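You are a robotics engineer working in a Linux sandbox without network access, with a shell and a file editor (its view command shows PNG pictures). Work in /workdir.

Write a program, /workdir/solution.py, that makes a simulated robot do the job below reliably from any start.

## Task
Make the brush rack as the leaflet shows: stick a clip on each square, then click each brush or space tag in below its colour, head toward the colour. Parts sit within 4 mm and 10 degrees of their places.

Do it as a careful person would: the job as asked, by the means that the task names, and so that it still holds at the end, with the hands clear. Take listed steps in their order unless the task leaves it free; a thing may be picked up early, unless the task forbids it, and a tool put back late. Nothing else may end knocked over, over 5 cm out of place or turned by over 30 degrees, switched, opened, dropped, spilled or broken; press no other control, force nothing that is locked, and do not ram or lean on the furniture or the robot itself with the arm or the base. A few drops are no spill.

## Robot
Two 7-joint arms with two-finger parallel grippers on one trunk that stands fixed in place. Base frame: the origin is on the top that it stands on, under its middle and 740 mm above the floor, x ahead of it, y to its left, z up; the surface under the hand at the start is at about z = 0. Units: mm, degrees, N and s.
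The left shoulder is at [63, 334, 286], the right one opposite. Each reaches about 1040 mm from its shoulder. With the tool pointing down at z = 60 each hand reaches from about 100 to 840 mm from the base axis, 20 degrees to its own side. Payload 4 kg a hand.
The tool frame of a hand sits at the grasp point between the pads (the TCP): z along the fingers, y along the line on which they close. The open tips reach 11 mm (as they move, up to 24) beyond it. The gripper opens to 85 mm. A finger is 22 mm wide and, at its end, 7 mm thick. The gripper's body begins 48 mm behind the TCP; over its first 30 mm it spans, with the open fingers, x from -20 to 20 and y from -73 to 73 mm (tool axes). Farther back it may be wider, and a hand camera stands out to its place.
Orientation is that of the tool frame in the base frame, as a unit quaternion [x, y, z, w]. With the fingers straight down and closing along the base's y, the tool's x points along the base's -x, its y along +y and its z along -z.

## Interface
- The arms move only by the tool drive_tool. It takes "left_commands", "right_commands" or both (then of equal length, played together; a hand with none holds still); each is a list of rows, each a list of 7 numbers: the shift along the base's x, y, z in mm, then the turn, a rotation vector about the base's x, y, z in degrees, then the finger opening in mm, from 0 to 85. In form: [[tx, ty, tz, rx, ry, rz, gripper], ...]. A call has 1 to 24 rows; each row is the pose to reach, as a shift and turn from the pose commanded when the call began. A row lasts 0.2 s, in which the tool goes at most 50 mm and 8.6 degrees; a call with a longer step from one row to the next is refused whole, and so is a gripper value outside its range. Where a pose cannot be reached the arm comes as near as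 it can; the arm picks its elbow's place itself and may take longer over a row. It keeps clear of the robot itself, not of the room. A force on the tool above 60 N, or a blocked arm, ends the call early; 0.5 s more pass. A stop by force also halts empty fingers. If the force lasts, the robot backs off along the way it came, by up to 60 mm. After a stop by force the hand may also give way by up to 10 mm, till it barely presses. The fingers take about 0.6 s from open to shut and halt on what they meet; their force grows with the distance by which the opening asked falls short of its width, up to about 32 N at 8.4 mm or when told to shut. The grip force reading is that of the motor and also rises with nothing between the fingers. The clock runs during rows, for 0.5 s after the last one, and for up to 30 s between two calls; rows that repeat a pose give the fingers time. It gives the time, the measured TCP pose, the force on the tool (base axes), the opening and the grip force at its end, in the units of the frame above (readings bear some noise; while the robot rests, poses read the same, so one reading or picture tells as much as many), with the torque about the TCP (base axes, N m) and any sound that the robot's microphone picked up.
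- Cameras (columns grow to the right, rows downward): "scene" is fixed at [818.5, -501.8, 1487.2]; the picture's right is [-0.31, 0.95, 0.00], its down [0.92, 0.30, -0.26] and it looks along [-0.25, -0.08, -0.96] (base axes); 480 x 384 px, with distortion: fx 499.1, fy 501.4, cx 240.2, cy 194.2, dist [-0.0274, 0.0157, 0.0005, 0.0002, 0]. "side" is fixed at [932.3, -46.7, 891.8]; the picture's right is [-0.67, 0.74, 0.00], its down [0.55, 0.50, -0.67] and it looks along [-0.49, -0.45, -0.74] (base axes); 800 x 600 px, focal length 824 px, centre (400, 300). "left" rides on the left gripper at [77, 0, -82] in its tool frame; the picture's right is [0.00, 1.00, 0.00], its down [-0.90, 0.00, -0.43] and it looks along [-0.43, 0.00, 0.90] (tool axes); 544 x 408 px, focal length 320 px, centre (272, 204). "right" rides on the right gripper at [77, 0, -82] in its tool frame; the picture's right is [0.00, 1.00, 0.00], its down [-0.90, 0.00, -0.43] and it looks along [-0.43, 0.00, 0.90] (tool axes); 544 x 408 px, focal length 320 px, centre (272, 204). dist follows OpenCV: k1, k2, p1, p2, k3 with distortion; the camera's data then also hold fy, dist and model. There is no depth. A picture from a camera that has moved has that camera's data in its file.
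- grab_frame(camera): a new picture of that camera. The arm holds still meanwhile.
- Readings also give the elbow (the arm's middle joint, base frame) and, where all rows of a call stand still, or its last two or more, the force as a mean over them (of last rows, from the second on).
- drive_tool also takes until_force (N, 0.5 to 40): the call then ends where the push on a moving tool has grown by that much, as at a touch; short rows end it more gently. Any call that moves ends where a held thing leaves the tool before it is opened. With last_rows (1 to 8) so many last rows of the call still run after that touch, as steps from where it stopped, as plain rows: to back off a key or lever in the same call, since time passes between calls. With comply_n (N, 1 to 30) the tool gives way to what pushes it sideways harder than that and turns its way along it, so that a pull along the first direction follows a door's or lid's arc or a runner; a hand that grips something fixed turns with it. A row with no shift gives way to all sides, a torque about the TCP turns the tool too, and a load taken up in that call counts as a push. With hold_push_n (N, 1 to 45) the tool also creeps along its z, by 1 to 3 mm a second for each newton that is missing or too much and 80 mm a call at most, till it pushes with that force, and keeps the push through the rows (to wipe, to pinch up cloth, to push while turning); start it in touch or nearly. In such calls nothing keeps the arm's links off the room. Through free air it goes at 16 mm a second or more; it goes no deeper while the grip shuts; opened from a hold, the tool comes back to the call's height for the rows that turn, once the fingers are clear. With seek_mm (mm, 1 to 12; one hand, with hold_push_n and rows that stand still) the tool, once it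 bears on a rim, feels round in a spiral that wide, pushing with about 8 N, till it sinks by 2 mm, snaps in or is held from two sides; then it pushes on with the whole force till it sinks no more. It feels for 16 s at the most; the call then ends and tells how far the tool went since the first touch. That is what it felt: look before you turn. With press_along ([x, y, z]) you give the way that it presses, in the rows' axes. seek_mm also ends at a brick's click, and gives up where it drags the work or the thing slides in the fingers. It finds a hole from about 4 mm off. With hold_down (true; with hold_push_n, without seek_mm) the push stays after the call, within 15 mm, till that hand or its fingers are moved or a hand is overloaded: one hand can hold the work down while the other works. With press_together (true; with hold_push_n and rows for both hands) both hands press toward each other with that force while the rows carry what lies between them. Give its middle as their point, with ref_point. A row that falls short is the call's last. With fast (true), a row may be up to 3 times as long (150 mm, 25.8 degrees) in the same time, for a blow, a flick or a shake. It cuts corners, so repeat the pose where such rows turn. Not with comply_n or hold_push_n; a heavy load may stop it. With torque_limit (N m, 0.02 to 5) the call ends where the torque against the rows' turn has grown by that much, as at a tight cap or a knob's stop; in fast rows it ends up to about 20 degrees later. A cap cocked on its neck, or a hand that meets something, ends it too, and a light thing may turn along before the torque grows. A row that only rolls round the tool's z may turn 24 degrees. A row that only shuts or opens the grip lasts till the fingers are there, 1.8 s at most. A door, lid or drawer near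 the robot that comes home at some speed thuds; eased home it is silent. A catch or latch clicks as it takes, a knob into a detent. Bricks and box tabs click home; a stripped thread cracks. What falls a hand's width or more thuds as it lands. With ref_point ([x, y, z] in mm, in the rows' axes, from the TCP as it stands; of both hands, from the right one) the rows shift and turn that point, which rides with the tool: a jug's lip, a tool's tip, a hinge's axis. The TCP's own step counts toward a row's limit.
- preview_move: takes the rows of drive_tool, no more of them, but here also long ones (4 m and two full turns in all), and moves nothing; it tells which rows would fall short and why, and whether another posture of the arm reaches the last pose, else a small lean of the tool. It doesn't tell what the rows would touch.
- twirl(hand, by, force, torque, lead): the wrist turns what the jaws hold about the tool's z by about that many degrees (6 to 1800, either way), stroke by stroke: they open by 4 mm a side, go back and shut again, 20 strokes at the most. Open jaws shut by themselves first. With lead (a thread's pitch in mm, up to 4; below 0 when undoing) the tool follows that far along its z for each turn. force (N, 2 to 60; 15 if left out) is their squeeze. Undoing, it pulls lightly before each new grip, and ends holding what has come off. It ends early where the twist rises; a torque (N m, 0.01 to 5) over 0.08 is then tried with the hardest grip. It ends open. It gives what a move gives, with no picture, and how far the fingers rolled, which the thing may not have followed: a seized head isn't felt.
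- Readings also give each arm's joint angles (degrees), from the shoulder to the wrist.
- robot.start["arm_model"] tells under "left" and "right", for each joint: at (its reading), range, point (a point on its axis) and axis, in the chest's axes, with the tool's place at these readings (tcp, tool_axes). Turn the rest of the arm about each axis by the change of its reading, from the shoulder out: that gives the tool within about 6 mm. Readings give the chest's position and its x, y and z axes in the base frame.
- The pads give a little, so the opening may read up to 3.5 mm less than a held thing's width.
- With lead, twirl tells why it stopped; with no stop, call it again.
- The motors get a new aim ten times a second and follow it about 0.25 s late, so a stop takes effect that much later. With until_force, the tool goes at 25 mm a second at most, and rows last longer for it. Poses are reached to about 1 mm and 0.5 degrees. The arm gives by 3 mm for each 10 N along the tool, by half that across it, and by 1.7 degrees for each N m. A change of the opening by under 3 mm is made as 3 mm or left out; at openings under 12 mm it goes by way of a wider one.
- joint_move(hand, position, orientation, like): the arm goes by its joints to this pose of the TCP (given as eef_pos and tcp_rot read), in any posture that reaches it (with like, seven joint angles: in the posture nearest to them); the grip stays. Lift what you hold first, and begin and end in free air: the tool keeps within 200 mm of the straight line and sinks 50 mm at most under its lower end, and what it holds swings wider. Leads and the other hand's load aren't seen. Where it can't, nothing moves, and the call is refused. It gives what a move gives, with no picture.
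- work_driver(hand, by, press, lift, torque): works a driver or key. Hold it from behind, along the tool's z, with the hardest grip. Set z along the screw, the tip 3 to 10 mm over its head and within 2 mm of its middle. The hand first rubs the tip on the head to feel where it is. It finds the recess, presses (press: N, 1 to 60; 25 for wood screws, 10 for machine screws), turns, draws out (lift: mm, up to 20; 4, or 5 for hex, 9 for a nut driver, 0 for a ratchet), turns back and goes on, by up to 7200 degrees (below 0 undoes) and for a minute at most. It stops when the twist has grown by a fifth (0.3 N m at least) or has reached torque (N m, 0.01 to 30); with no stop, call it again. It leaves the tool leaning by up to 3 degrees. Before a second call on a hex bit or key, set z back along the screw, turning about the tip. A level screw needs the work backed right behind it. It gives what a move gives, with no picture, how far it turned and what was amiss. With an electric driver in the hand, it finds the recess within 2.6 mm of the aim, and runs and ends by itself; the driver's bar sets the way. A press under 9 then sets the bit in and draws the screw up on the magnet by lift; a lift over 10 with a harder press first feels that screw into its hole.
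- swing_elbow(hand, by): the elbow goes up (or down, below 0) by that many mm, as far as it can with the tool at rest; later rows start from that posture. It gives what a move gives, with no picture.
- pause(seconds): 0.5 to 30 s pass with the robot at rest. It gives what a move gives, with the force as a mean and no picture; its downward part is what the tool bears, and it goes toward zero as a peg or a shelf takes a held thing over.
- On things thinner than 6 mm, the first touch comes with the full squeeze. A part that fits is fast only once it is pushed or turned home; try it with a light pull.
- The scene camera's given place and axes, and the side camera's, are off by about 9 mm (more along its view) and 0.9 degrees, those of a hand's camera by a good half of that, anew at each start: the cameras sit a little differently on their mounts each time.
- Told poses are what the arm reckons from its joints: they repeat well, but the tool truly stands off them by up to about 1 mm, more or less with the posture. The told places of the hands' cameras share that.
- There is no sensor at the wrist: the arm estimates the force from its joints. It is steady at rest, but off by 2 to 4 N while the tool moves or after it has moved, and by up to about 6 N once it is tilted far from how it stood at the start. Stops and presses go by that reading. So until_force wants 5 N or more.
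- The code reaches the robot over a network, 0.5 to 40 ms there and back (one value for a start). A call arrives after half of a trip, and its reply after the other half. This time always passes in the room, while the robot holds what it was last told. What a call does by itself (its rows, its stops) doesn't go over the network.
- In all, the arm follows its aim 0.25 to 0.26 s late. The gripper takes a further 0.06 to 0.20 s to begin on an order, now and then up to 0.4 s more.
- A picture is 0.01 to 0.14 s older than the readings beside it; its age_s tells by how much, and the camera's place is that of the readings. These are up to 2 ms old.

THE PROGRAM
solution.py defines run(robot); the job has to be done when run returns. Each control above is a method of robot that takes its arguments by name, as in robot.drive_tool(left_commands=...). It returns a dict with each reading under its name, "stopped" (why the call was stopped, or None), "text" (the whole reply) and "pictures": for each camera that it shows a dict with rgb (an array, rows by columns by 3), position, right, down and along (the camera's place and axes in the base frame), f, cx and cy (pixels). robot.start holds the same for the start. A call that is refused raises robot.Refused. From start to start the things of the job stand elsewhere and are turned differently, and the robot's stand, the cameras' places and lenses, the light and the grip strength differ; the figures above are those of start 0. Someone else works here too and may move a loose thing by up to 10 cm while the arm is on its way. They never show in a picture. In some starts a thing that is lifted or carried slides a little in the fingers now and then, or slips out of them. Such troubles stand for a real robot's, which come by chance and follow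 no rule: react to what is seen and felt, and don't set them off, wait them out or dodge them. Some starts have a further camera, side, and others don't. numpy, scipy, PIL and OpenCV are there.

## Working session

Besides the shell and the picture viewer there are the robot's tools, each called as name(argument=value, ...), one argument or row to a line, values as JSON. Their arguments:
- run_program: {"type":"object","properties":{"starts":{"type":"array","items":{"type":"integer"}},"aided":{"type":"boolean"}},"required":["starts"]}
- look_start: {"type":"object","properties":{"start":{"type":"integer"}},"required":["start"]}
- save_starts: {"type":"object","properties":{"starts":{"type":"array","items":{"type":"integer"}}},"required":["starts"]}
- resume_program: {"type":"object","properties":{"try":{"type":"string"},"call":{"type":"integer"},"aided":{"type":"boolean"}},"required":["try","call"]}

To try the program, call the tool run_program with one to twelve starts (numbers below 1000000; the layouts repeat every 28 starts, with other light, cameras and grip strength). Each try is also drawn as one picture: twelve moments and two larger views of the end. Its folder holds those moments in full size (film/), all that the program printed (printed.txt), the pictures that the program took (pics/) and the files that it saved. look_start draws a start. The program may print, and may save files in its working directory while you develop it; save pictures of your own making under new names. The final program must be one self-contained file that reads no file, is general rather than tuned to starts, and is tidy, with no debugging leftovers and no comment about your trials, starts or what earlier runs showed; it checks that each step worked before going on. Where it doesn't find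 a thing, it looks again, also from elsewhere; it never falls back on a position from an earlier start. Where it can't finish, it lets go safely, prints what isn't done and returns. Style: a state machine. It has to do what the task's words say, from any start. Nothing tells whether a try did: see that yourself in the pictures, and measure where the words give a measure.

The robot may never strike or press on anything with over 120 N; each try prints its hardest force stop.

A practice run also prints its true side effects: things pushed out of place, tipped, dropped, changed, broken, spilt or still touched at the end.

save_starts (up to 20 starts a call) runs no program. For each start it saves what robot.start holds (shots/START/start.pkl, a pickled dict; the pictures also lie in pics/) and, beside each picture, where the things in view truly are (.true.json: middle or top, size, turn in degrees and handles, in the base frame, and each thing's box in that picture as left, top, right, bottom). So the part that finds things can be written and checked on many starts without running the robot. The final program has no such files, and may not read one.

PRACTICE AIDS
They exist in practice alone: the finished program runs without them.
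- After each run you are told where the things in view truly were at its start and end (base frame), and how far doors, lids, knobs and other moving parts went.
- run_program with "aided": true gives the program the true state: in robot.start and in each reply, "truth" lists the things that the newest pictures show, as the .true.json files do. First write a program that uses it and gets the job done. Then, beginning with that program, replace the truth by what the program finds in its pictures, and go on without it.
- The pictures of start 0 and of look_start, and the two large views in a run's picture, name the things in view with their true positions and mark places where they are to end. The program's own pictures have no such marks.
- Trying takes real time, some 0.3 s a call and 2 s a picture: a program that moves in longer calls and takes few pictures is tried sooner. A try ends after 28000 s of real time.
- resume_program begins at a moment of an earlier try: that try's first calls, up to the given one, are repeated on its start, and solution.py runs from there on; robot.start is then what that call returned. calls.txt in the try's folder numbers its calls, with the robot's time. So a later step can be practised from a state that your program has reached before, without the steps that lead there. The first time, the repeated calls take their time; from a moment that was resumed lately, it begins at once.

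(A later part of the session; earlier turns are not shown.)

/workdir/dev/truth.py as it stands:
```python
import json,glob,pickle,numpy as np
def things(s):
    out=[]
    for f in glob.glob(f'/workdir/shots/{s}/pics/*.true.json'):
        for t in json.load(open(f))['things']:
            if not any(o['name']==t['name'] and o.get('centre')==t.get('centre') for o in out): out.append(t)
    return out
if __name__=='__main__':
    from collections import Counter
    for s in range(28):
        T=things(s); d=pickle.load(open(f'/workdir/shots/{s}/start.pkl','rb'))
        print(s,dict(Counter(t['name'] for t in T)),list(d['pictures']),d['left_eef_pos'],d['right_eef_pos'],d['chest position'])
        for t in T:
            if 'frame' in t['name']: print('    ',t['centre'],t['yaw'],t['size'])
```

View /workdir/dev/scenes0.png

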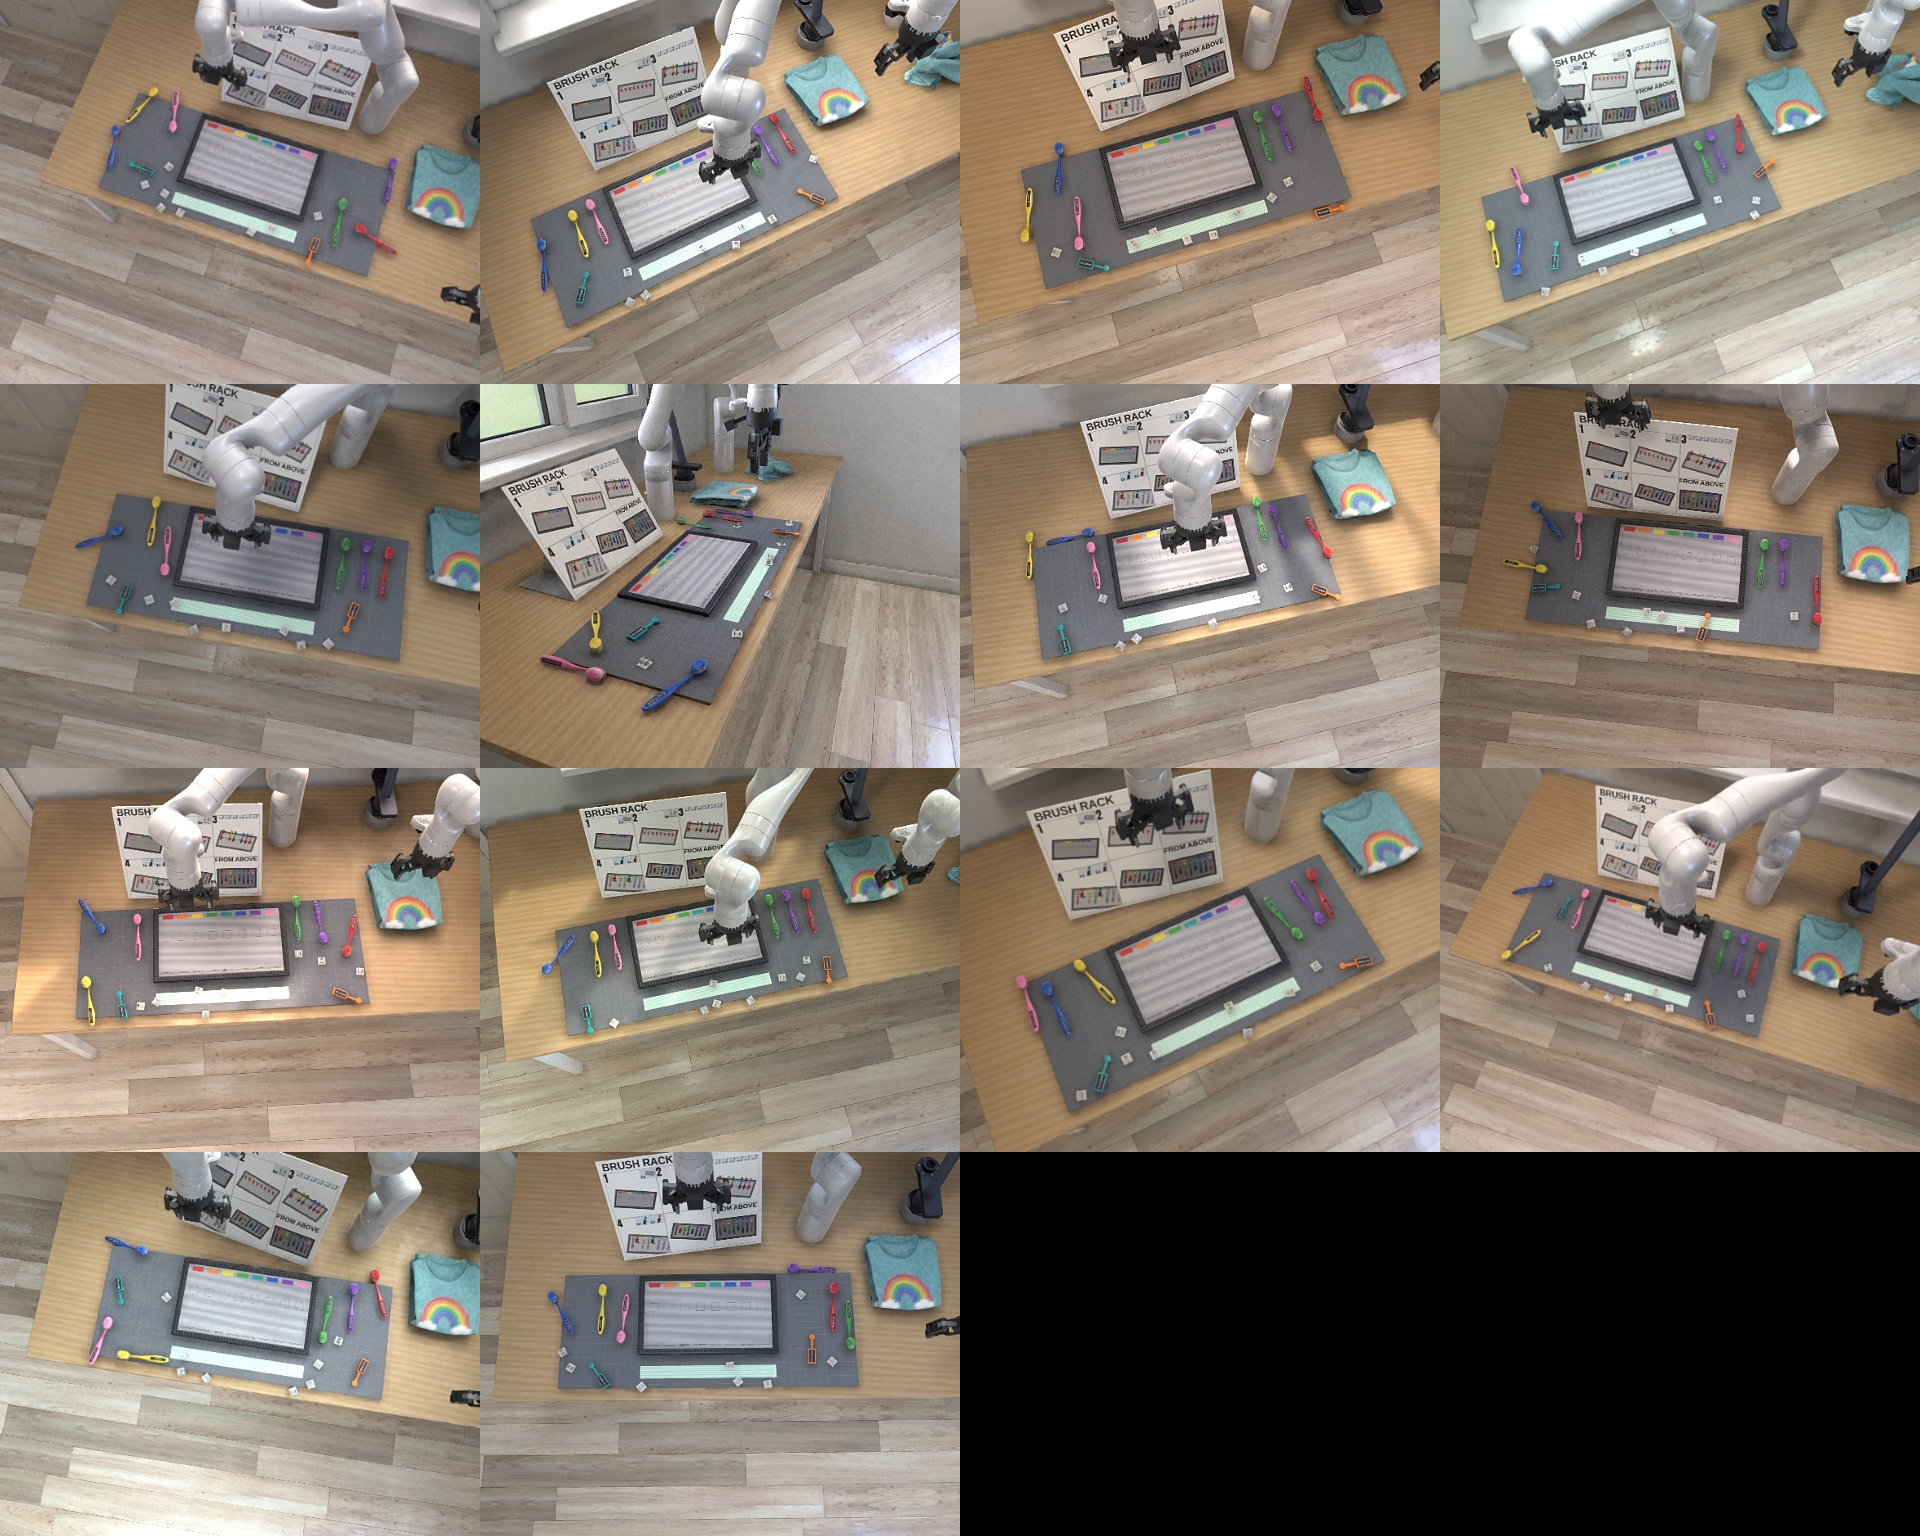

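View /workdir/dev/scenes1.png

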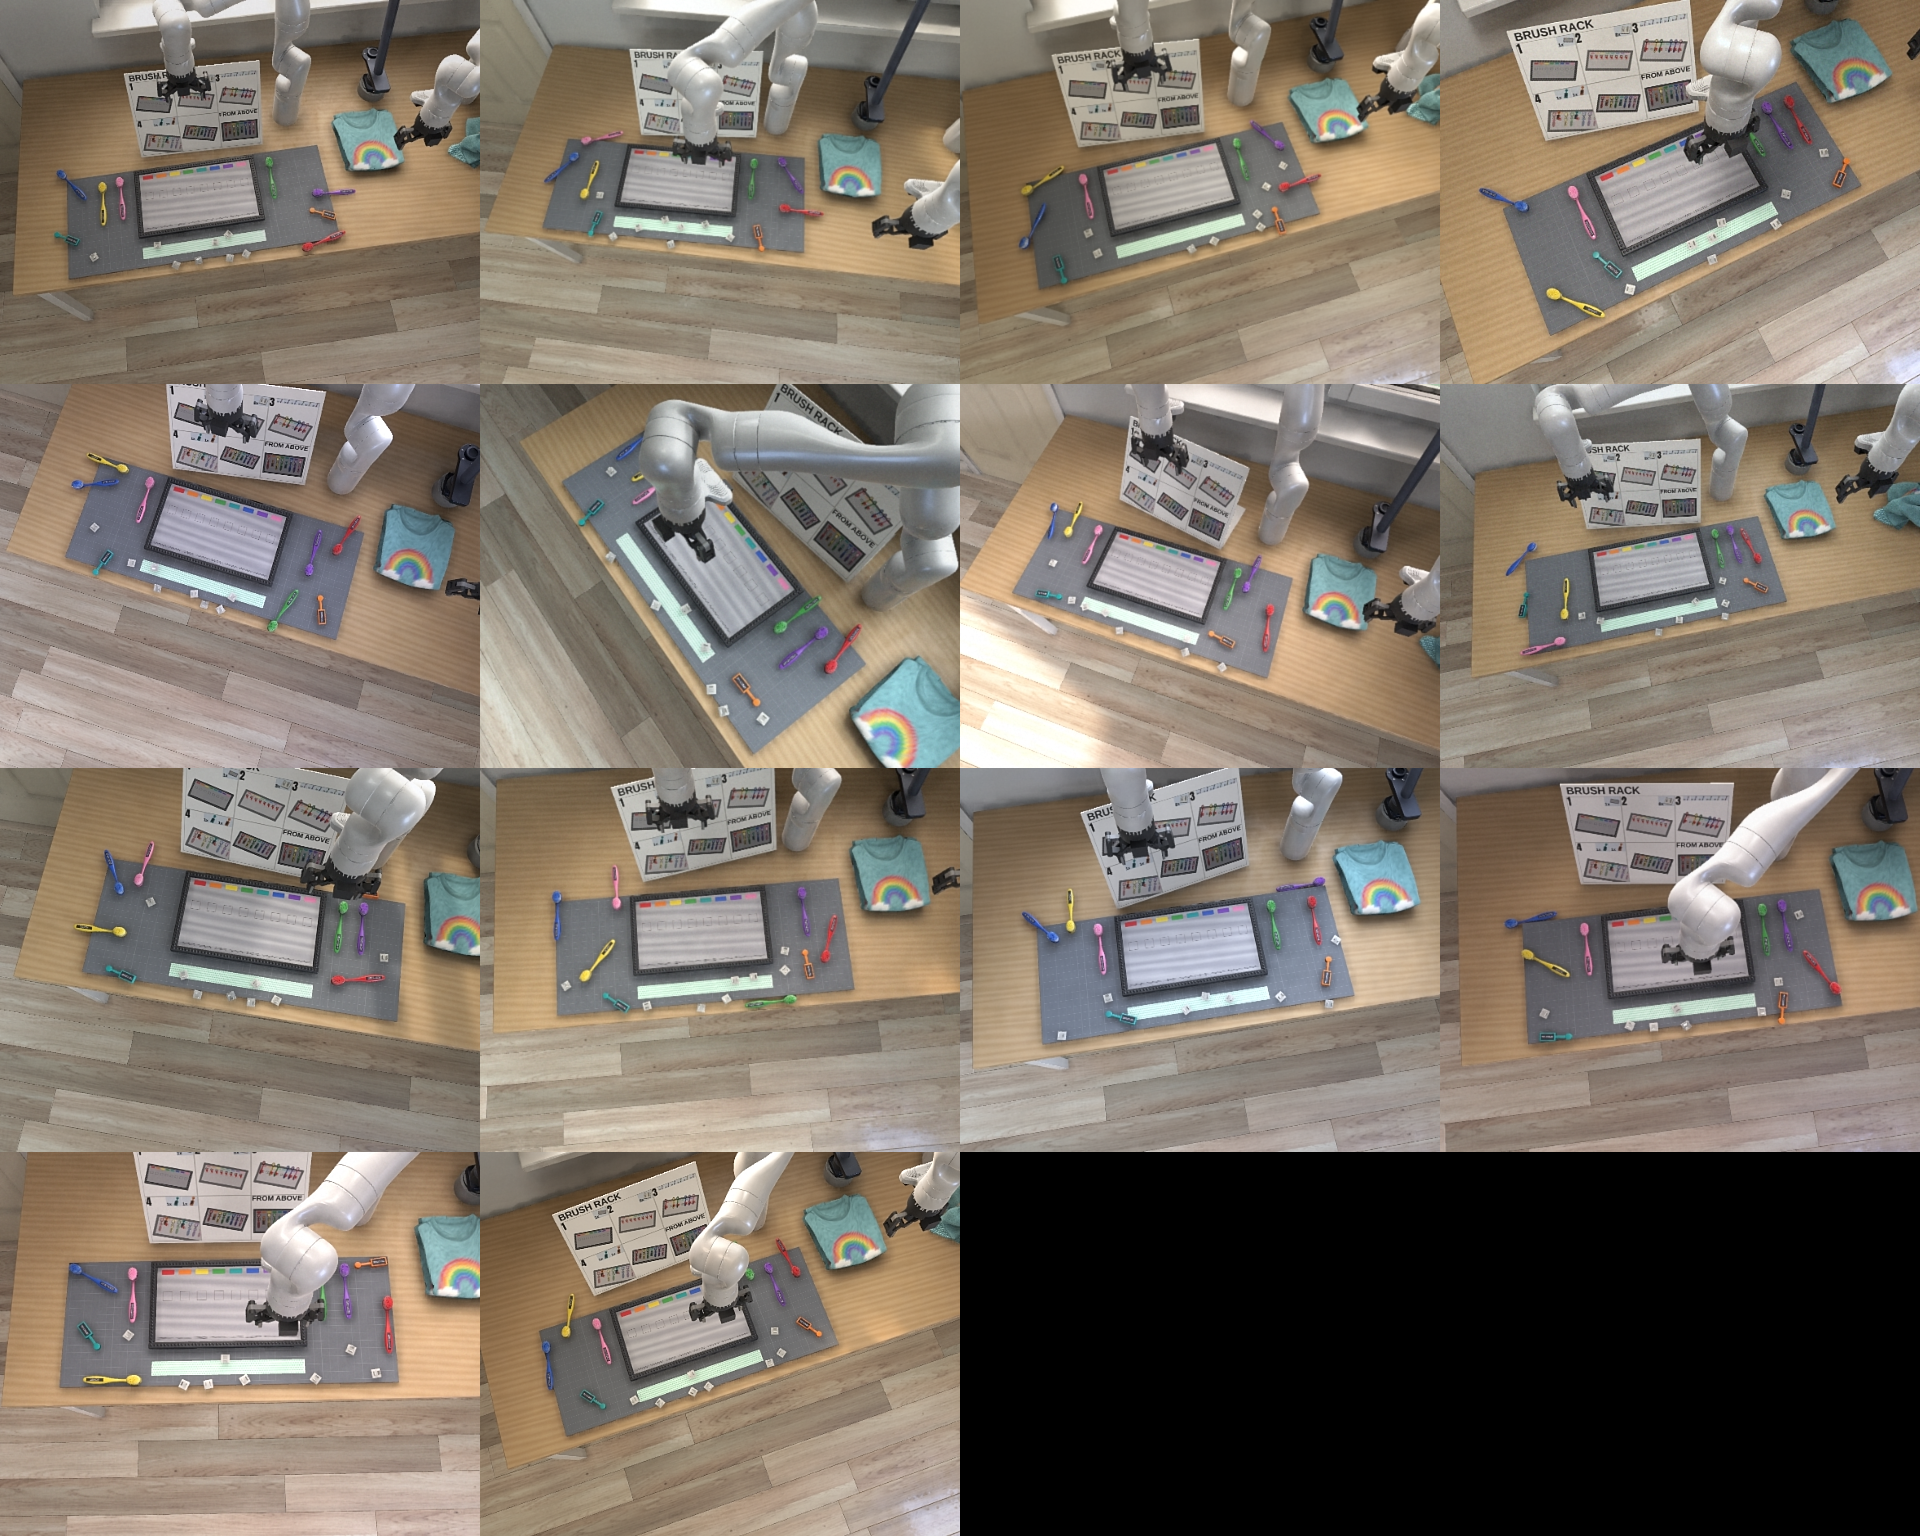

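```bash
cd /workdir/dev; python3 -c "
from truth import *
for s in range(28):
    T=things(s)
    print(s,[t['centre'] for t in T if 'frame' in t['name']])
    for n in ['clip','ink','tag']:
        print('   ',n,' '.join('(%d,%d,%d y%d t%d)'%(*t['centre'],t['yaw'],t['tilt']) for t in T if n in t['name']))
"
```

```text
0 [[332.0, -650.0, 15.0]]
    clip (491,-943,15 y127 t0) (413,-893,15 y-115 t0) (527,-585,15 y73 t0) (540,-808,15 y171 t0) (544,-870,15 y155 t0) (498,-875,15 y-105 t0) (500,-530,15 y90 t0) (417,-409,15 y-58 t0)
    ink (434,-226,18 y164 t2) (248,-1049,20 y69 t1) (419,-345,20 y94 t0) (410,-1084,17 y104 t5) (242,-230,19 y96 t7)
    tag (528,-396,14 y-94 t0) (447,-973,14 y176 t0)
1 [[332.0, -650.0, 15.0]]
    clip (558,-900,11 y-141 t17) (541,-565,15 y-22 t0) (519,-435,15 y-175 t0) (559,-854,11 y-161 t18) (477,-875,15 y-10 t0) (507,-657,15 y21 t0) (500,-530,15 y90 t0) (405,-228,15 y-136 t0)
    ink (290,-274,20 y91 t0) (314,-961,20 y88 t0) (310,-401,20 y88 t0) (353,-1084,16 y71 t13) (305,-339,20 y92 t0)
    tag (508,-299,14 y128 t0) (464,-1003,14 y56 t0)
2 [[332.0, -650.0, 15.0]]
    clip (535,-616,15 y86 t0) (459,-1031,15 y-124 t0) (528,-687,15 y-175 t0) (496,-538,15 y108 t0) (482,-768,15 y98 t0) (495,-826,15 y-155 t0) (483,-433,15 y-54 t0) (454,-375,15 y99 t0)
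    ink (240,-228,20 y-95 t0) (339,-1083,17 y-107 t5) (310,-401,20 y88 t0) (234,-975,18 y74 t7) (305,-339,20 y92 t0)
    tag (563,-291,6 y-3 t0) (522,-942,14 y-28 t0)
3 [[327.0, -663.0, 15.0]]
    clip (504,-577,15 y21 t0) (545,-979,11 y64 t20) (524,-703,15 y60 t0) (548,-807,11 y-5 t24) (490,-852,15 y-8 t0) (542,-325,15 y10 t0) (457,-411,15 y83 t0) (500,-301,15 y59 t0)
    ink (269,-261,20 y-110 t0) (357,-1084,20 y85 t0) (327,-403,20 y89 t0) (405,-1022,20 y-106 t0) (306,-352,20 y91 t0)
    tag (411,-233,14 y22 t0) (453,-923,14 y70 t0)
4 [[432.0, -550.0, 15.0]]
    clip (565,-927,15 y-23 t0) (599,-738,15 y125 t0) (639,-587,15 y-175 t0) (619,-432,15 y-111 t0) (601,-809,15 y121 t0) (652,-382,12 y-158 t25) (660,-673,11 y117 t24) (635,-311,15 y50 t0)
    ink (415,-181,20 y87 t0) (377,-848,20 y94 t0) (410,-301,20 y88 t0) (452,-991,16 y29 t5) (405,-239,20 y92 t0)
    tag (556,-262,14 y-104 t0) (614,-877,14 y-97 t0)
5 [[332.0, -650.0, 15.0]]
    clip (393,-1035,15 y169 t0) (530,-887,15 y-165 t0) (557,-710,11 y-5 t23) (508,-518,15 y-175 t0) (517,-421,15 y127 t0) (512,-556,15 y-83 t0) (507,-259,15 y34 t0) (348,-338,15 y62 t0)
    ink (279,-293,20 y87 t0) (249,-987,20 y-144 t0) (210,-380,17 y76 t5) (476,-1069,19 y-24 t1) (300,-238,20 y-93 t0)
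    tag (515,-342,14 y-91 t0) (341,-943,14 y-14 t0)
6 [[332.0, -650.0, 15.0]]
    clip (408,-891,15 y-28 t0) (411,-1006,15 y13 t0) (550,-600,13 y100 t32) (556,-863,11 y-44 t19) (544,-816,15 y-140 t0) (502,-466,15 y37 t0) (419,-421,15 y103 t0) (494,-365,15 y100 t0)
    ink (363,-233,20 y-81 t0) (225,-1087,12 y83 t0) (265,-386,20 y87 t0) (193,-960,12 y2 t0) (305,-339,20 y92 t0)
    tag (534,-264,14 y-35 t0) (502,-1013,14 y99 t0)
7 [[326.0, -643.0, 15.0]]
    clip (328,-1083,11 y-109 t21) (454,-931,15 y166 t0) (532,-876,15 y110 t0) (546,-768,13 y146 t25) (519,-615,15 y-170 t0) (487,-673,15 y139 t0) (449,-289,15 y7 t0) (480,-719,15 y91 t0)
    ink (397,-227,20 y-88 t0) (381,-1099,16 y-7 t5) (303,-393,20 y88 t0) (236,-1057,18 y136 t13) (298,-332,20 y92 t0)
    tag (508,-548,14 y76 t0) (440,-1022,14 y10 t0)
8 [[432.0, -550.0, 15.0]]
    clip (591,-545,15 y-109 t0) (655,-602,11 y85 t27) (581,-620,15 y163 t0) (618,-790,15 y-98 t0) (482,-315,15 y-89 t0) (607,-743,15 y145 t0) (548,-137,15 y83 t0) (509,-248,15 y-2 t0)
    ink (435,-153,20 y-111 t0) (596,-939,20 y99 t0) (370,-311,20 y87 t0) (325,-945,20 y-55 t0) (385,-243,20 y-86 t0)
    tag (623,-186,14 y-25 t0) (613,-846,14 y101 t0)
9 [[332.0, -600.0, 15.0]]
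    clip (481,-579,15 y-26 t0) (536,-890,15 y-136 t0) (544,-582,15 y-29 t0) (556,-622,11 y-80 t21) (557,-481,11 y-70 t19) (517,-314,15 y51 t0) (469,-282,15 y-7 t0) (507,-370,15 y84 t0)
    ink (315,-231,20 y87 t0) (315,-911,20 y88 t0) (310,-351,20 y88 t0) (289,-1025,17 y-137 t7) (305,-289,20 y92 t0)
    tag (515,-229,14 y-100 t0) (510,-964,14 y-87 t0)
10 [[330.0, -655.0, 15.0]]
    clip (487,-916,15 y4 t0) (519,-1044,15 y-18 t0) (479,-639,15 y-1 t0) (422,-904,15 y50 t0) (506,-850,15 y7 t0) (481,-395,15 y7 t0) (511,-487,15 y77 t0) (557,-628,11 y-18 t20)
    ink (312,-286,20 y87 t0) (281,-915,20 y109 t0) (331,-412,20 y-78 t0) (304,-1024,20 y93 t0) (319,-332,20 y-86 t0)
    tag (518,-303,14 y166 t0) (494,-978,14 y52 t0)
11 [[332.0, -650.0, 15.0]]
    clip (528,-923,15 y33 t0) (551,-785,13 y-28 t26) (544,-643,15 y101 t0) (502,-565,15 y2 t0) (539,-507,15 y-161 t0) (560,-704,7 y-25 t0) (495,-258,15 y-76 t0) (427,-302,15 y-151 t0)
    ink (315,-281,20 y87 t0) (483,-1035,20 y-120 t0) (310,-401,20 y88 t0) (277,-1091,16 y30 t5) (305,-339,20 y92 t0)
    tag (520,-383,14 y118 t0) (317,-953,14 y84 t0)
12 [[332.0, -650.0, 15.0]]
    clip (560,-730,11 y138 t16) (554,-806,12 y109 t22) (505,-798,15 y137 t0) (532,-430,15 y27 t0) (342,-887,15 y-129 t0) (471,-415,15 y-116 t0) (561,-476,10 y121 t22) (394,-365,15 y-13 t0)
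    ink (235,-262,18 y111 t7) (529,-920,20 y-177 t0) (338,-411,20 y-95 t0) (200,-1038,16 y-14 t5) (292,-338,20 y92 t0)
    tag (478,-296,14 y-109 t0) (345,-1027,14 y-72 t0)
13 [[332.0, -650.0, 15.0]]
    clip (440,-1072,15 y-147 t0) (485,-1045,15 y60 t0) (538,-481,15 y-169 t0) (484,-587,15 y-83 t0) (542,-840,15 y-48 t0) (274,-374,15 y48 t0) (529,-565,15 y-54 t0) (475,-293,15 y46 t0)
    ink (315,-281,20 y87 t0) (315,-961,20 y88 t0) (368,-238,20 y-92 t0) (323,-1081,17 y121 t5) (194,-336,12 y179 t0)
    tag (438,-351,14 y86 t0) (507,-962,14 y128 t0)
14 [[333.0, -670.0, 15.0]]
    clip (496,-1015,15 y27 t0) (557,-594,11 y75 t19) (484,-815,15 y177 t0) (553,-691,12 y-175 t31) (480,-589,15 y131 t0) (552,-540,12 y55 t22) (499,-632,15 y-5 t0) (557,-762,12 y-118 t21)
    ink (542,-292,17 y-166 t5) (322,-981,20 y89 t0) (306,-421,20 y89 t0) (240,-1081,18 y128 t6) (384,-224,16 y178 t5)
    tag (451,-277,14 y155 t0) (423,-1100,14 y151 t0)
15 [[328.0, -648.0, 15.0]]
    clip (513,-755,15 y-152 t0) (556,-641,10 y116 t22) (476,-673,15 y29 t0) (477,-539,15 y-148 t0) (415,-909,15 y-89 t0) (511,-454,15 y-118 t0) (553,-833,12 y128 t22) (495,-618,15 y-54 t0)
    ink (397,-229,19 y179 t1) (365,-953,20 y-94 t0) (301,-399,20 y89 t0) (332,-1066,19 y52 t1) (272,-269,20 y125 t0)
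    tag (504,-361,14 y-73 t0) (517,-900,14 y-99 t0)
16 [[326.0, -661.0, 15.0]]
    clip (546,-644,13 y106 t28) (479,-913,15 y-79 t0) (539,-574,15 y135 t0) (536,-427,15 y-144 t0) (411,-928,15 y-170 t0) (416,-364,15 y-138 t0) (362,-287,15 y-138 t0) (495,-422,15 y30 t0)
    ink (433,-259,20 y-176 t0) (204,-1032,19 y-156 t0) (307,-411,20 y87 t0) (344,-1082,18 y-128 t35) (244,-302,20 y-64 t0)
    tag (531,-369,14 y88 t0) (498,-1023,14 y-82 t0)
17 [[336.0, -641.0, 15.0]]
    clip (498,-679,15 y84 t0) (531,-861,15 y-129 t0) (505,-626,15 y91 t0) (544,-466,15 y-81 t0) (481,-588,15 y74 t0) (486,-404,15 y49 t0) (556,-651,12 y-96 t30) (431,-256,15 y-109 t0)
    ink (320,-272,20 y87 t0) (507,-989,20 y132 t0) (298,-407,20 y92 t0) (186,-1059,16 y-49 t5) (310,-331,20 y92 t0)
    tag (499,-244,14 y38 t0) (452,-887,14 y115 t0)
18 [[332.0, -650.0, 15.0]]
    clip (431,-1023,15 y-24 t0) (495,-804,15 y14 t0) (558,-626,7 y-179 t0) (503,-876,15 y96 t0) (561,-575,11 y-45 t16) (513,-551,15 y72 t0) (555,-776,11 y90 t24) (537,-664,15 y-71 t0)
    ink (231,-271,20 y-108 t0) (223,-1054,20 y-7 t0) (507,-395,19 y-109 t7) (297,-1067,18 y-160 t12) (313,-354,20 y-91 t0)
    tag (472,-288,14 y110 t0) (529,-960,14 y-108 t0)
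19 [[332.0, -650.0, 15.0]]
    clip (420,-1022,15 y97 t0) (555,-814,11 y-74 t21) (476,-586,15 y175 t0) (530,-638,15 y121 t0) (544,-337,15 y158 t0) (492,-480,15 y48 t0) (481,-269,15 y14 t0) (538,-393,15 y-124 t0)
    ink (228,-281,19 y-75 t0) (314,-961,20 y88 t0) (263,-411,20 y-90 t0) (314,-1054,20 y99 t0) (305,-339,20 y92 t0)
    tag (472,-341,14 y2 t0) (530,-948,14 y-74 t0)
20 [[332.0, -650.0, 15.0]]
    clip (407,-1000,15 y178 t0) (507,-880,15 y19 t0) (510,-760,15 y-113 t0) (513,-829,15 y-141 t0) (509,-485,15 y-86 t0) (552,-695,12 y-158 t25) (551,-478,13 y-141 t25) (558,-358,11 y54 t17)
    ink (399,-259,20 y98 t0) (230,-1004,20 y-83 t0) (310,-401,20 y88 t0) (262,-1077,18 y112 t29) (236,-352,20 y-96 t0)
    tag (476,-386,14 y170 t0) (515,-956,14 y8 t0)
21 [[330.0, -651.0, 15.0]]
    clip (452,-902,15 y89 t0) (557,-662,11 y164 t23) (480,-521,15 y123 t0) (425,-415,15 y150 t0) (480,-843,15 y163 t0) (505,-425,15 y143 t0) (530,-588,15 y-16 t0) (549,-437,12 y-21 t23)
    ink (316,-287,20 y-80 t0) (384,-948,20 y-96 t0) (305,-402,20 y89 t0) (200,-1095,6 y-139 t173) (300,-341,20 y93 t0)
    tag (463,-310,14 y140 t0) (374,-1089,11 y74 t15)
22 [[326.0, -654.0, 15.0]]
    clip (532,-552,15 y161 t0) (313,-940,15 y-144 t0) (550,-618,11 y93 t24) (496,-612,15 y54 t0) (504,-809,15 y-150 t0) (543,-673,13 y36 t29) (552,-763,10 y174 t20) (369,-274,15 y-84 t0)
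    ink (442,-342,20 y-166 t0) (417,-1060,20 y1 t0) (303,-405,20 y88 t0) (243,-1061,20 y-59 t0) (298,-344,20 y92 t0)
    tag (190,-348,10 y179 t28) (529,-978,14 y166 t0)
23 [[332.0, -650.0, 15.0]]
    clip (462,-1051,15 y29 t0) (484,-508,15 y92 t0) (559,-667,7 y-103 t0) (540,-820,15 y12 t0) (472,-415,15 y40 t0) (489,-562,15 y-86 t0) (540,-592,15 y-64 t0) (415,-409,15 y163 t0)
    ink (392,-276,20 y-111 t0) (398,-954,20 y-130 t0) (560,-467,12 y2 t0) (252,-1072,20 y88 t0) (305,-339,20 y92 t0)
    tag (460,-349,14 y95 t0) (522,-908,14 y143 t0)
24 [[332.0, -700.0, 15.0]]
    clip (447,-944,15 y8 t0) (530,-1076,15 y-101 t0) (512,-736,15 y-63 t0) (517,-475,15 y-57 t0) (484,-679,15 y-110 t0) (559,-347,11 y75 t22) (500,-614,15 y50 t0) (380,-282,15 y-136 t0)
    ink (315,-331,20 y87 t0) (170,-1028,16 y-90 t5) (310,-451,20 y88 t0) (209,-1118,18 y-48 t2) (194,-344,12 y1 t0)
    tag (466,-332,14 y69 t0) (506,-914,14 y157 t0)
25 [[334.0, -652.0, 15.0]]
    clip (468,-1033,15 y59 t0) (529,-805,15 y151 t0) (462,-387,15 y-92 t0) (551,-654,14 y27 t32) (541,-741,15 y-1 t0) (537,-446,15 y-4 t0) (279,-296,15 y-76 t0) (500,-674,15 y25 t0)
    ink (451,-267,20 y-61 t0) (333,-1019,20 y146 t0) (313,-403,20 y88 t0) (196,-1056,12 y-173 t0) (308,-342,20 y92 t0)
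    tag (535,-389,14 y-104 t0) (535,-1005,14 y-6 t0)
26 [[324.0, -688.0, 15.0]]
    clip (470,-695,15 y-2 t0) (403,-946,15 y-37 t0) (526,-469,15 y141 t0) (534,-800,15 y-116 t0) (525,-647,15 y-60 t0) (516,-316,15 y97 t0) (535,-739,15 y-80 t0) (454,-374,15 y-28 t0)
    ink (392,-276,20 y88 t0) (520,-981,20 y-2 t0) (303,-438,20 y88 t0) (248,-1044,20 y150 t0) (298,-377,20 y92 t0)
    tag (222,-306,14 y-173 t0) (404,-1046,14 y-53 t0)
27 [[332.0, -650.0, 15.0]]
    clip (540,-789,15 y33 t0) (507,-859,15 y-78 t0) (540,-637,15 y33 t0) (532,-440,15 y178 t0) (514,-396,15 y-142 t0) (489,-674,15 y99 t0) (443,-391,15 y161 t0) (540,-686,15 y133 t0)
    ink (231,-271,20 y-83 t0) (190,-977,16 y-111 t5) (193,-407,16 y-87 t5) (323,-1076,20 y80 t0) (305,-339,20 y92 t0)
    tag (468,-288,14 y-55 t0) (469,-973,14 y-51 t0)
```

```bash
cd /workdir; cat > dev/base.py <<'E'
import pickle, time
import numpy as np, cv2
from scipy.spatial.transform import Rotation as Rot
DOWN = Rot.from_quat([0,1,0,0])
def ori(yaw, pitch=0, roll=0):
    return Rot.from_euler('z',yaw,degrees=True)*Rot.from_euler('y',pitch,degrees=True)*Rot.from_euler('x',roll,degrees=True)*DOWN
class Arm:
    def __init__(s, robot, hand='right'):
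        s.r=robot; s.h=hand; s.last=robot.start; s.g=min(85,s.last[hand+'_gripper_width']); s.n=0; s.log=[]
    @property
    def p(s): return np.array(s.last[s.h+'_eef_pos'],float)
    @property
    def R(s): return Rot.from_quat(s.last[s.h+'_tcp_rot'])
    def show(s,tag=''):
        l=s.last;h=s.h
        print(tag,'t',l['time_s'],'p',l[h+'_eef_pos'],'e',np.round((s.R*DOWN.inv()).as_euler('ZYX',degrees=True),1),'F',l[h+'_contact_force'],'T',l[h+'_wrist_torque'],'w',l[h+'_gripper_width'],'gf',l[h+'_grip_force'],'q',l[h+'_joint angles'],'stop',l['stopped'],[x for x in l['text'].split('\n') if 'sound' in x.lower()])
    def drive(s,rows,**k):
        s.last=s.r.drive_tool(**{s.h+'_commands':[[float(v) for v in r] for r in rows]},**k); return s.last
    def go(s,p,R=None,g=None,step=45,**k):
        if g is not None: s.g=g
        R=s.R if R is None else R
        while True:
            d=np.array(p,float)-s.p; rv=(R*s.R.inv()).as_rotvec(degrees=True)
            n=max(1,int(np.ceil(max(np.linalg.norm(d)/step,np.linalg.norm(rv)/8))))
            m=min(n,24)
            s.drive([[*(d*i/n),*(rv*i/n),s.g] for i in range(1,m+1)],**k)
            if m==n or s.last['stopped']: return s.last
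    def snap(s,name,cam=None):
        cam=cam or s.h
        r=s.r.grab_frame(camera=cam)
        pic=r['pictures'][cam]
        pickle.dump(dict(pic=pic,truth=r.get('truth'),p=s.p,q=s.R.as_quat(),w=s.last[s.h+'_gripper_width']),open(name+'.pkl','wb'))
        return pic
    def aim(s,pt,R,dist):
        "put camera axis through pt at dist"
        cam=np.array(pt)-R.apply([-0.4307,0,0.9025])*dist
        return cam-R.apply([77,0,-82])
E
cat dev/base.py > solution.py; cat >> solution.py <<'E'
def run(robot):
    a=Arm(robot)
    print(dir(robot))
    print(robot.start.get('truth'))
    t=time.time()
    r=a.go([400,-650,300],ori(0)); a.show(); print(r['text']); print(r.keys(), r['pictures'].keys())
    a.go([400,-650,250],ori(0,25)); a.show(); a.snap('frame_top')
    a.go([380,-750,110],ori(0,25)); a.show(); a.snap('frame_a')
    a.go([380,-550,110],ori(0,25)); a.show(); a.snap('frame_b')
    a.go([330,-750,200],ori(0,70)); a.show(); a.snap('leaf_a')
    a.go([330,-650,200],ori(0,70)); a.show(); a.snap('leaf_b')
    a.go([330,-550,200],ori(0,70)); a.show(); a.snap('leaf_c')
    a.go([417,-409,150],ori(0)); a.show(); a.snap('clip_h')
    for y in [32,-58,-13]:
        a.go([417,-409,55],ori(y)); a.show(); a.snap('clip_%d'%y)
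    a.go([419,-345,80],ori(4)); a.show(); a.snap('brush_0')
    a.go([419,-345,65],ori(-86)); a.show(); a.snap('brush_1')
    a.go([528,-396,60],ori(-94)); a.show(); a.snap('tag_1')
    a.go([528,-396,60],ori(-4)); a.show(); a.snap('tag_0')
    print(robot.preview_move(right_commands=[[0,-700,0,0,0,0,85],[0,-800,0,0,0,0,85],[0,-900,0,0,0,0,85]]))
    print(time.time()-t)
E
```

```text
(no output)
```

run_program(
  starts=[0],
  aided=true,
)

```text
start 0: the program ran to its end; ended at 31 s after 30 calls; force stops 0; side effects: none; picture: runs/004_start0/film.png
truly, at the start (base frame, mm): beaded brush frame middle [332.0, -650.0, 15.0], turned 90.0 degrees; adhesive brush clip middle [491.0, -943.0, 15.0], turned 127.0 degrees; adhesive brush clip middle [413.0, -893.0, 15.0], turned -115.0 degrees; adhesive brush clip middle [527.0, -585.0, 15.0], turned 73.0 degrees; adhesive brush clip middle [540.0, -808.0, 15.0], turned 171.0 degrees; adhesive brush clip middle [544.0, -870.0, 15.0], turned 155.0 degrees; adhesive brush clip middle [498.0, -875.0, 15.0], turned -105.0 degrees; adhesive brush clip middle [500.0, -530.0, 15.0], turned 90.0 degrees; adhesive brush clip middle [417.0, -409.0, 15.0], turned -58.0 degrees; ink brush middle [434.0, -226.0, 18.0], turned 164.0 degrees; space tag middle [528.0, -396.0, 14.0], turned -94.0 degrees; ink brush middle [248.0, -1049.0, 20.0], turned 69.0 degrees; ink brush middle [419.0, -345.0, 20.0], turned 94.0 degrees; space tag middle [447.0, -973.0, 14.0], turned 176.0 degrees; ink brush middle [410.0, -1084.0, 17.0], turned 104.0 degrees; ink brush middle [242.0, -230.0, 19.0], turned 96.0 degrees
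truly, at the end (base frame, mm): beaded brush frame middle [332.0, -650.0, 15.0], turned 90.0 degrees; adhesive brush clip middle [491.0, -943.0, 15.0], turned 127.0 degrees; adhesive brush clip middle [413.0, -893.0, 15.0], turned -115.0 degrees; adhesive brush clip middle [527.0, -585.0, 15.0], turned 73.0 degrees; adhesive brush clip middle [540.0, -808.0, 15.0], turned 171.0 degrees; adhesive brush clip middle [544.0, -870.0, 15.0], turned 155.0 degrees; adhesive brush clip middle [498.0, -875.0, 15.0], turned -105.0 degrees; adhesive brush clip middle [500.0, -530.0, 15.0], turned 90.0 degrees; adhesive brush clip middle [417.0, -409.0, 15.0], turned -58.0 degrees; ink brush middle [434.0, -226.0, 18.0], turned 164.0 degrees; space tag middle [528.0, -396.0, 14.0], turned -94.0 degrees; ink brush middle [248.0, -1049.0, 20.0], turned 69.0 degrees; ink brush middle [419.0, -345.0, 20.0], turned 94.0 degrees; space tag middle [447.0, -973.0, 14.0], turned 176.0 degrees; ink brush middle [410.0, -1084.0, 17.0], turned 104.0 degrees; ink brush middle [242.0, -230.0, 19.0], turned 96.0 degrees
 'right hand would fall short': 'row 1, 2, 3 (row 1: joint 4 at its end (1 is at the shoulder); short by 202.0 mm and 0.0 degrees; no clear posture reaches the last pose from here)', 'truth': [{'name': 'beaded brush frame', 'centre': [332.0, -650.0, 15.0], 'size': [406.0, 238.0, 14.0], 'yaw': 90.0, 'tilt': 0, 'foot_top_z': [8.0, 22.0]}, {'name': 'adhesive brush clip', 'centre': [491.0, -943.0, 15.0], 'size': [22.0, 22.0, 14.0], 'yaw': 127.0, 'tilt': 0, 'foot_top_z': [8.0, 22.0]}, {'name': 'adhesive brush clip', 'centre': [413.0, -893.0, 15.0], 'size': [22.0, 22.0, 14.0], 'yaw': -115.0, 'tilt': 0, 'foot_top_z': [8.0, 22.0]}, {'name': 'adhesive brush clip', 'centre': [527.0, -585.0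, 15.0], 'size': [22.0, 22.0, 14.0], 'yaw': 73.0, 'tilt': 0, 'foot_top_z': [8.0, 22.0]}, {'name': 'adhesive brush clip', 'centre': [540.0, -808.0, 15.0], 'size': [22.0, 22.0, 14.0], 'yaw': 171.0, 'tilt': 0, 'foot_top_z': [8.0, 22.0]}, {'name': 'adhesive brush clip', 'centre': [544.0, -870.0, 15.0], 'size': [22.0, 22.0, 14.0], 'yaw': 155.0, 'tilt': 0, 'foot_top_z': [8.0, 22.0]}, {'name': 'adhesive brush clip', 'centre': [498.0, -875.0, 15.0], 'size': [22.0, 22.0, 14.0], 'yaw': -105.0, 'tilt': 0, 'foot_top_z': [8.0, 22.0]}, {'name': 'adhesive brush clip', 'centre': [500.0, -530.0, 15.0], 'size': [22.0, 22.0, 14.0], 'yaw': 90.0, 'tilt': 0, 'foot_top_z': [8.0, 22.0]}, {'name': 'adhesive brush clip', 'centre': [417.0, -409.0, 15.0], 'size': [22.0, 22.0, 14.0], 'yaw': -58.0, 'tilt': 0, 'foot_top_z': [8.0, 22.0]}, {'name': 'ink brush', 'centre': [434.0, -226.0, 18.0], 'size': [23.0, 149.0, 24.0], 'yaw': 164.0, 'tilt': 2, 'foot_top_z': [3.0, 33.0]}, {'name': 'space tag', 'centre': [528.0, -396.0, 14.0], 'size': [22.0, 86.0, 11.0], 'yaw': -94.0, 'tilt': 0, 'foot_top_z': [8.0, 19.0]}, {'name': 'ink brush', 'centre': [248.0, -1049.0, 20.0], 'size': [23.0, 149.0, 24.0], 'yaw': 69.0, 'tilt': 1, 'foot_top_z': [7.0, 32.0]}, {'name': 'ink brush', 'centre': [419.0, -345.0, 20.0], 'size': [23.0, 149.0, 24.0], 'yaw': 94.0, 'tilt': 0, 'foot_top_z': [8.0, 32.0]}, {'name': 'space tag', 'centre': [447.0, -973.0, 14.0], 'size': [22.0, 86.0, 11.0], 'yaw': 176.0, 'tilt': 0, 'foot_top_z': [8.0, 19.0]}, {'name': 'ink brush', 'centre': [410.0, -1084.0, 17.0], 'size': [23.0, 149.0, 24.0], 'yaw': 104.0, 'tilt': 5, 'foot_top_z': [-1.0, 35.0]}, {'name': 'ink brush', 'centre': [242.0, -230.0, 19.0], 'size': [23.0, 149.0, 24.0], 'yaw': 96.0, 'tilt': 7, 'foot_top_z': [3.0, 34.0]}], 'pictures': {}}
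22.707494258880615
```

```bash
cd /workdir/runs/004_start0; ls . pics film; cut -c1-600 printed.txt; cat calls.txt | cut -c1-200
```

```text
.:
brush_0.pkl
brush_1.pkl
calls.txt
clip_-13.pkl
clip_-58.pkl
clip_32.pkl
clip_h.pkl
film
film.png
frame_a.pkl
frame_b.pkl
frame_top.pkl
leaf_a.pkl
leaf_b.pkl
leaf_c.pkl
pics
printed.txt
solution.py
tag_0.pkl
tag_1.pkl

film:
00_0s.png
01_6s.png
02_6s.png
03_12s.png
04_12s.png
05_17s.png
06_17s.png
07_23s.png
08_23s.png
09_28s.png
10_28s.png
11_31s.png

pics:
000_left.json
000_left.png
000_right.json
000_right.png
000_scene.json
000_scene.png
000_side.json
000_side.png
003_right.json
003_right.png
006_right.json
006_right.png
008_right.json
008_right.png
010_right.json
010_right.png
013_right.json
013_right.png
015_right.json
015_right.png
017_right.json
017_right.png
020_right.json
020_right.png
022_right.json
022_right.png
024_right.json
024_right.png
027_right.json
027_right.png
029_right.json
029_right.png
032_right.json
032_right.png
034_right.json
034_right.png
['Refused', '__class__', '__copy__', '__deepcopy__', '__delattr__', '__dict__', '__dir__', '__doc__', '__eq__', '__firstlineno__', '__format__', '__ge__', '__getattr__', '__getattribute__', '__getstate__', '__gt__', '__hash__', '__init__', '__init_subclass__', '__le__', '__lt__', '__module__', '__ne__', '__new__', '__reduce__', '__reduce_ex__', '__repr__', '__setattr__', '__sizeof__', '__static_attributes__', '__str__', '__subclasshook__', '__weakref__', '_answer', '_n', 'start']
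[{'name': 'beaded brush frame', 'centre': [332.0, -650.0, 15.0], 'size': [406.0, 238.0, 14.0], 'yaw': 90.0, 'tilt': 0, 'foot_top_z': [8.0, 22.0]}, {'name': 'adhesive brush clip', 'centre': [491.0, -943.0, 15.0], 'size': [22.0, 22.0, 14.0], 'yaw': 127.0, 'tilt': 0, 'foot_top_z': [8.0, 22.0]}, {'name': 'adhesive brush clip', 'centre': [413.0, -893.0, 15.0], 'size': [22.0, 22.0, 14.0], 'yaw': -115.0, 'tilt': 0, 'foot_top_z': [8.0, 22.0]}, {'name': 'adhesive brush clip', 'centre': [527.0, -585.0, 15.0], 'size': [22.0, 22.0, 14.0], 'yaw': 73.0, 'tilt': 0, 'foot_top_z': [8.0, 22.0]}, {'name': 'adhes
 t 2.5 p [399.6, -651.1, 299.8] e [0. 0. 0.] F [-1.5, -0.4, -1.1] T [0.09, -0.14, 0.06] w 85.3 gf 0.2 q [-29.9, 22.7, 20.7, 80.3, -8.0, 78.4, -129.3] stop None []
time_s: 2.5
left_eef_pos: [579.3, -31.5, 265.6]
left_tcp_rot: [0.0, 1.0, 0.0, 0.0]
left_contact_force: [0.4, -0.1, 0.0]
left_wrist_torque: [0.01, 0.08, 0.05]
left_gripper_width: 85.3
left_grip_force: 0.0
left_joint angles: [33.2, 49.5, -4.8, 37.9, 3.6, 92.7, 143.8]
left_elbow: [330.0, 159.1, 559.9]
right_eef_pos: [399.6, -651.1, 299.8]
right_tcp_rot: [0.0, 1.0, 0.0, 0.0]
right_contact_force: [-1.5, -0.4, -1.1]
right_wrist_torque: [0.09, -0.14, 0.06]
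right_gripper_width: 85.3
right_grip_force: 0.2
right_joint angles: [-29.9, 22.7, 20.7, 80.3, -8.0, 78.4, -129.3]
right_elbow: [200.1, -417.1, 673.1]
right joints allow a turn about the tool's z of: [50.0, -360.0]
chest position: [-0.0, -0.1, 285.6]
chest axes: [[1.0, 0.0, 0.0], [0.0, 1.0, 0.0], [0.0, 0.0, 1.0]]
dict_keys(['stopped', 'text', 'time_s', 'left_eef_pos', 'left_tcp_rot', 'left_contact_force', 'left_wrist_torque', 'left_gripper_width', 'left_grip_force', 'left_joint angles', 'left_elbow', 'right_eef_pos', 'right_tcp_rot', 'right_contact_force', 'right_wrist_torque', 'right_gripper_width', 'right_grip_force', 'right_joint angles', 'right_elbow', "right joints allow a turn about the tool's z of", 'chest position', 'chest axes', 'truth', 'pictures']) dict_keys([])
 t 3.9 p [399.9, -649.3, 250.3] e [-0.1 25.  -0. ] F [-1.0, -1.1, 2.2] T [0.18, -0.32, -0.01] w 85.3 gf 0.0 q [-23.6, 39.7, 21.4, 66.6, 3.1, 94.6, -137.8] stop None []
 t 6.0 p [381.7, -749.7, 110.6] e [-0.2 25.  -0.2] F [-2.2, -1.2, 1.6] T [0.09, -0.34, -0.01] w 85.3 gf 0.1 q [-32.9, 54.4, 22.1, 64.7, 0.8, 80.0, -131.5] stop None []
 t 8.2 p [378.7, -550.4, 109.4] e [ 0.2 25.1  0.2] F [-2.0, -1.4, 1.5] T [0.16, -0.32, 0.01] w 85.3 gf 0.1 q [-14.0, 41.3, 19.6, 93.6, 0.0, 68.6, -148.3] stop None []
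 t 10.7 p [332.0, -743.9, 196.6] e [ 0.3 68.2  0.1] F [-2.7, -1.4, 1.9] T [0.11, -0.29, -0.09] w 85.3 gf 0.0 q [-22.1, 77.7, 57.2, 39.4, 2.7, 117.5, -114.4] stop None []
 t 11.9 p [330.4, -649.3, 200.6] e [-0.1 69.9  0.1] F [-4.0, -1.6, 2.3] T [0.1, -0.49, -0.06] w 85.3 gf 0.0 q [-8.7, 72.8, 57.0, 59.1, 1.9, 112.4, -119.3] stop None []
 t 13.0 p [329.8, -550.2, 199.4] e [-0.  70.3 -0.4] F [-3.9, -1.8, 2.4] T [0.24, -0.5, -0.06] w 85.3 gf 0.1 q [3.8, 69.4, 56.7, 72.2, -1.1, 110.9, -124.9] stop None []
 t 15.3 p [417.2, -409.0, 150.0] e [-0.2 -0.1  0.3] F [-1.4, 0.0, -0.8] T [0.01, -0.28, -0.02] w 85.3 gf 0.1 q [32.0, 30.0, 63.4, 116.6, -34.0, 54.2, -130.6] stop None []
 t 17.0 p [416.9, -408.8, 54.8] e [32.4 -0.   0.1] F [-0.3, 0.3, 0.7] T [-0.08, -0.05, 0.1] w 85.3 gf 0.1 q [16.9, 37.0, 41.9, 122.0, -42.4, 36.7, -92.7] stop None []
 t 19.9 p [416.8, -409.2, 55.7] e [-58.5  -0.   -0.3] F [-0.9, -0.9, 0.5] T [0.1, -0.15, -0.02] w 85.3 gf 0.0 q [29.7, 46.9, 64.0, 122.2, -57.8, 50.5, -168.2] stop None []
 t 21.8 p [417.3, -408.8, 54.6] e [-12.6   0.    0.1] F [-1.1, 0.4, 0.4] T [0.02, -0.25, 0.01] w 85.3 gf 0.1 q [23.8, 41.3, 53.2, 122.2, -51.2, 42.7, -128.9] stop None []
 t 22.9 p [418.5, -345.5, 80.3] e [ 4.   0.  -0.1] F [-1.4, -0.5, 0.2] T [-0.01, -0.17, -0.02] w 85.3 gf 0.0 q [35.0, 36.3, 53.6, 122.4, -43.9, 43.2, -128.4] stop None []
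 t 26.5 p [418.6, -346.0, 65.9] e [-78.6  -0.    0.3] F [-1.6, 1.0, -0.1] T [-0.02, -0.23, 0.05] w 85.3 gf 0.2 q [41.2, 95.9, 118.9, 123.5, -78.6, 117.3, -175.0] stop None []
 t 28.0 p [419.4, -346.2, 66.2] e [-79.1   0.1   0.3] F [-1.8, 0.3, -0.1] T [0.11, -0.34, -0.03] w 85.3 gf 0.1 q [41.1, 95.8, 118.8, 123.4, -78.7, 117.3, -175.6] stop None []
 t 30.5 p [528.0, -396.7, 60.5] e [-4.   0.1  0.2] F [-2.4, -0.1, -0.1] T [0.04, -0.26, 0.02] w 85.3 gf 0.0 q [34.0, 82.1, 99.0, 101.3, -80.4, 97.4, -115.4] stop None []
{'stopped': None, 'text': 'right hand would fall short: row 1, 2, 3 (row 1: joint 4 at its end (1 is at the shoulder); short by 202.0 mm and 0.0 degrees; no clear posture reaches the last pose from here)', 'right hand would fall short': 'row 1, 2, 3 (row 1: joint 4 at its end (1 is at the shoulder); short by 202.0 mm and 0.0 degrees; no clear posture reaches the last pose from here)', 'truth': [{'name': 'beaded brush frame', 'centre': [332.0, -650.0, 15.0], 'size': [406.0, 238.0, 14.0], 'yaw': 90.0, 'tilt': 0, 'foot_top_z': [8.0, 22.0]}, {'name': 'adhesive brush clip', 'centre': [491.0, -943.0
22.707494258880615
1 2.5 s drive_tool
2 3.9 s drive_tool
3 3.9 s grab_frame
4 6.0 s drive_tool
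5 6.0 s grab_frame
6 8.2 s drive_tool
7 8.3 s grab_frame
8 10.7 s drive_tool
9 10.7 s grab_frame
10 11.9 s drive_tool
11 11.9 s grab_frame
12 13.0 s drive_tool
13 13.0 s grab_frame
14 15.3 s drive_tool
15 15.3 s grab_frame
16 17.0 s drive_tool
17 17.0 s grab_frame
18 19.9 s drive_tool
19 19.9 s grab_frame
20 21.8 s drive_tool
21 21.8 s grab_frame
22 22.9 s drive_tool
23 22.9 s grab_frame
24 26.5 s drive_tool
25 26.5 s grab_frame
26 28.0 s drive_tool
27 28.0 s grab_frame
28 30.5 s drive_tool
29 30.5 s grab_frame
30 30.6 s preview_move
```

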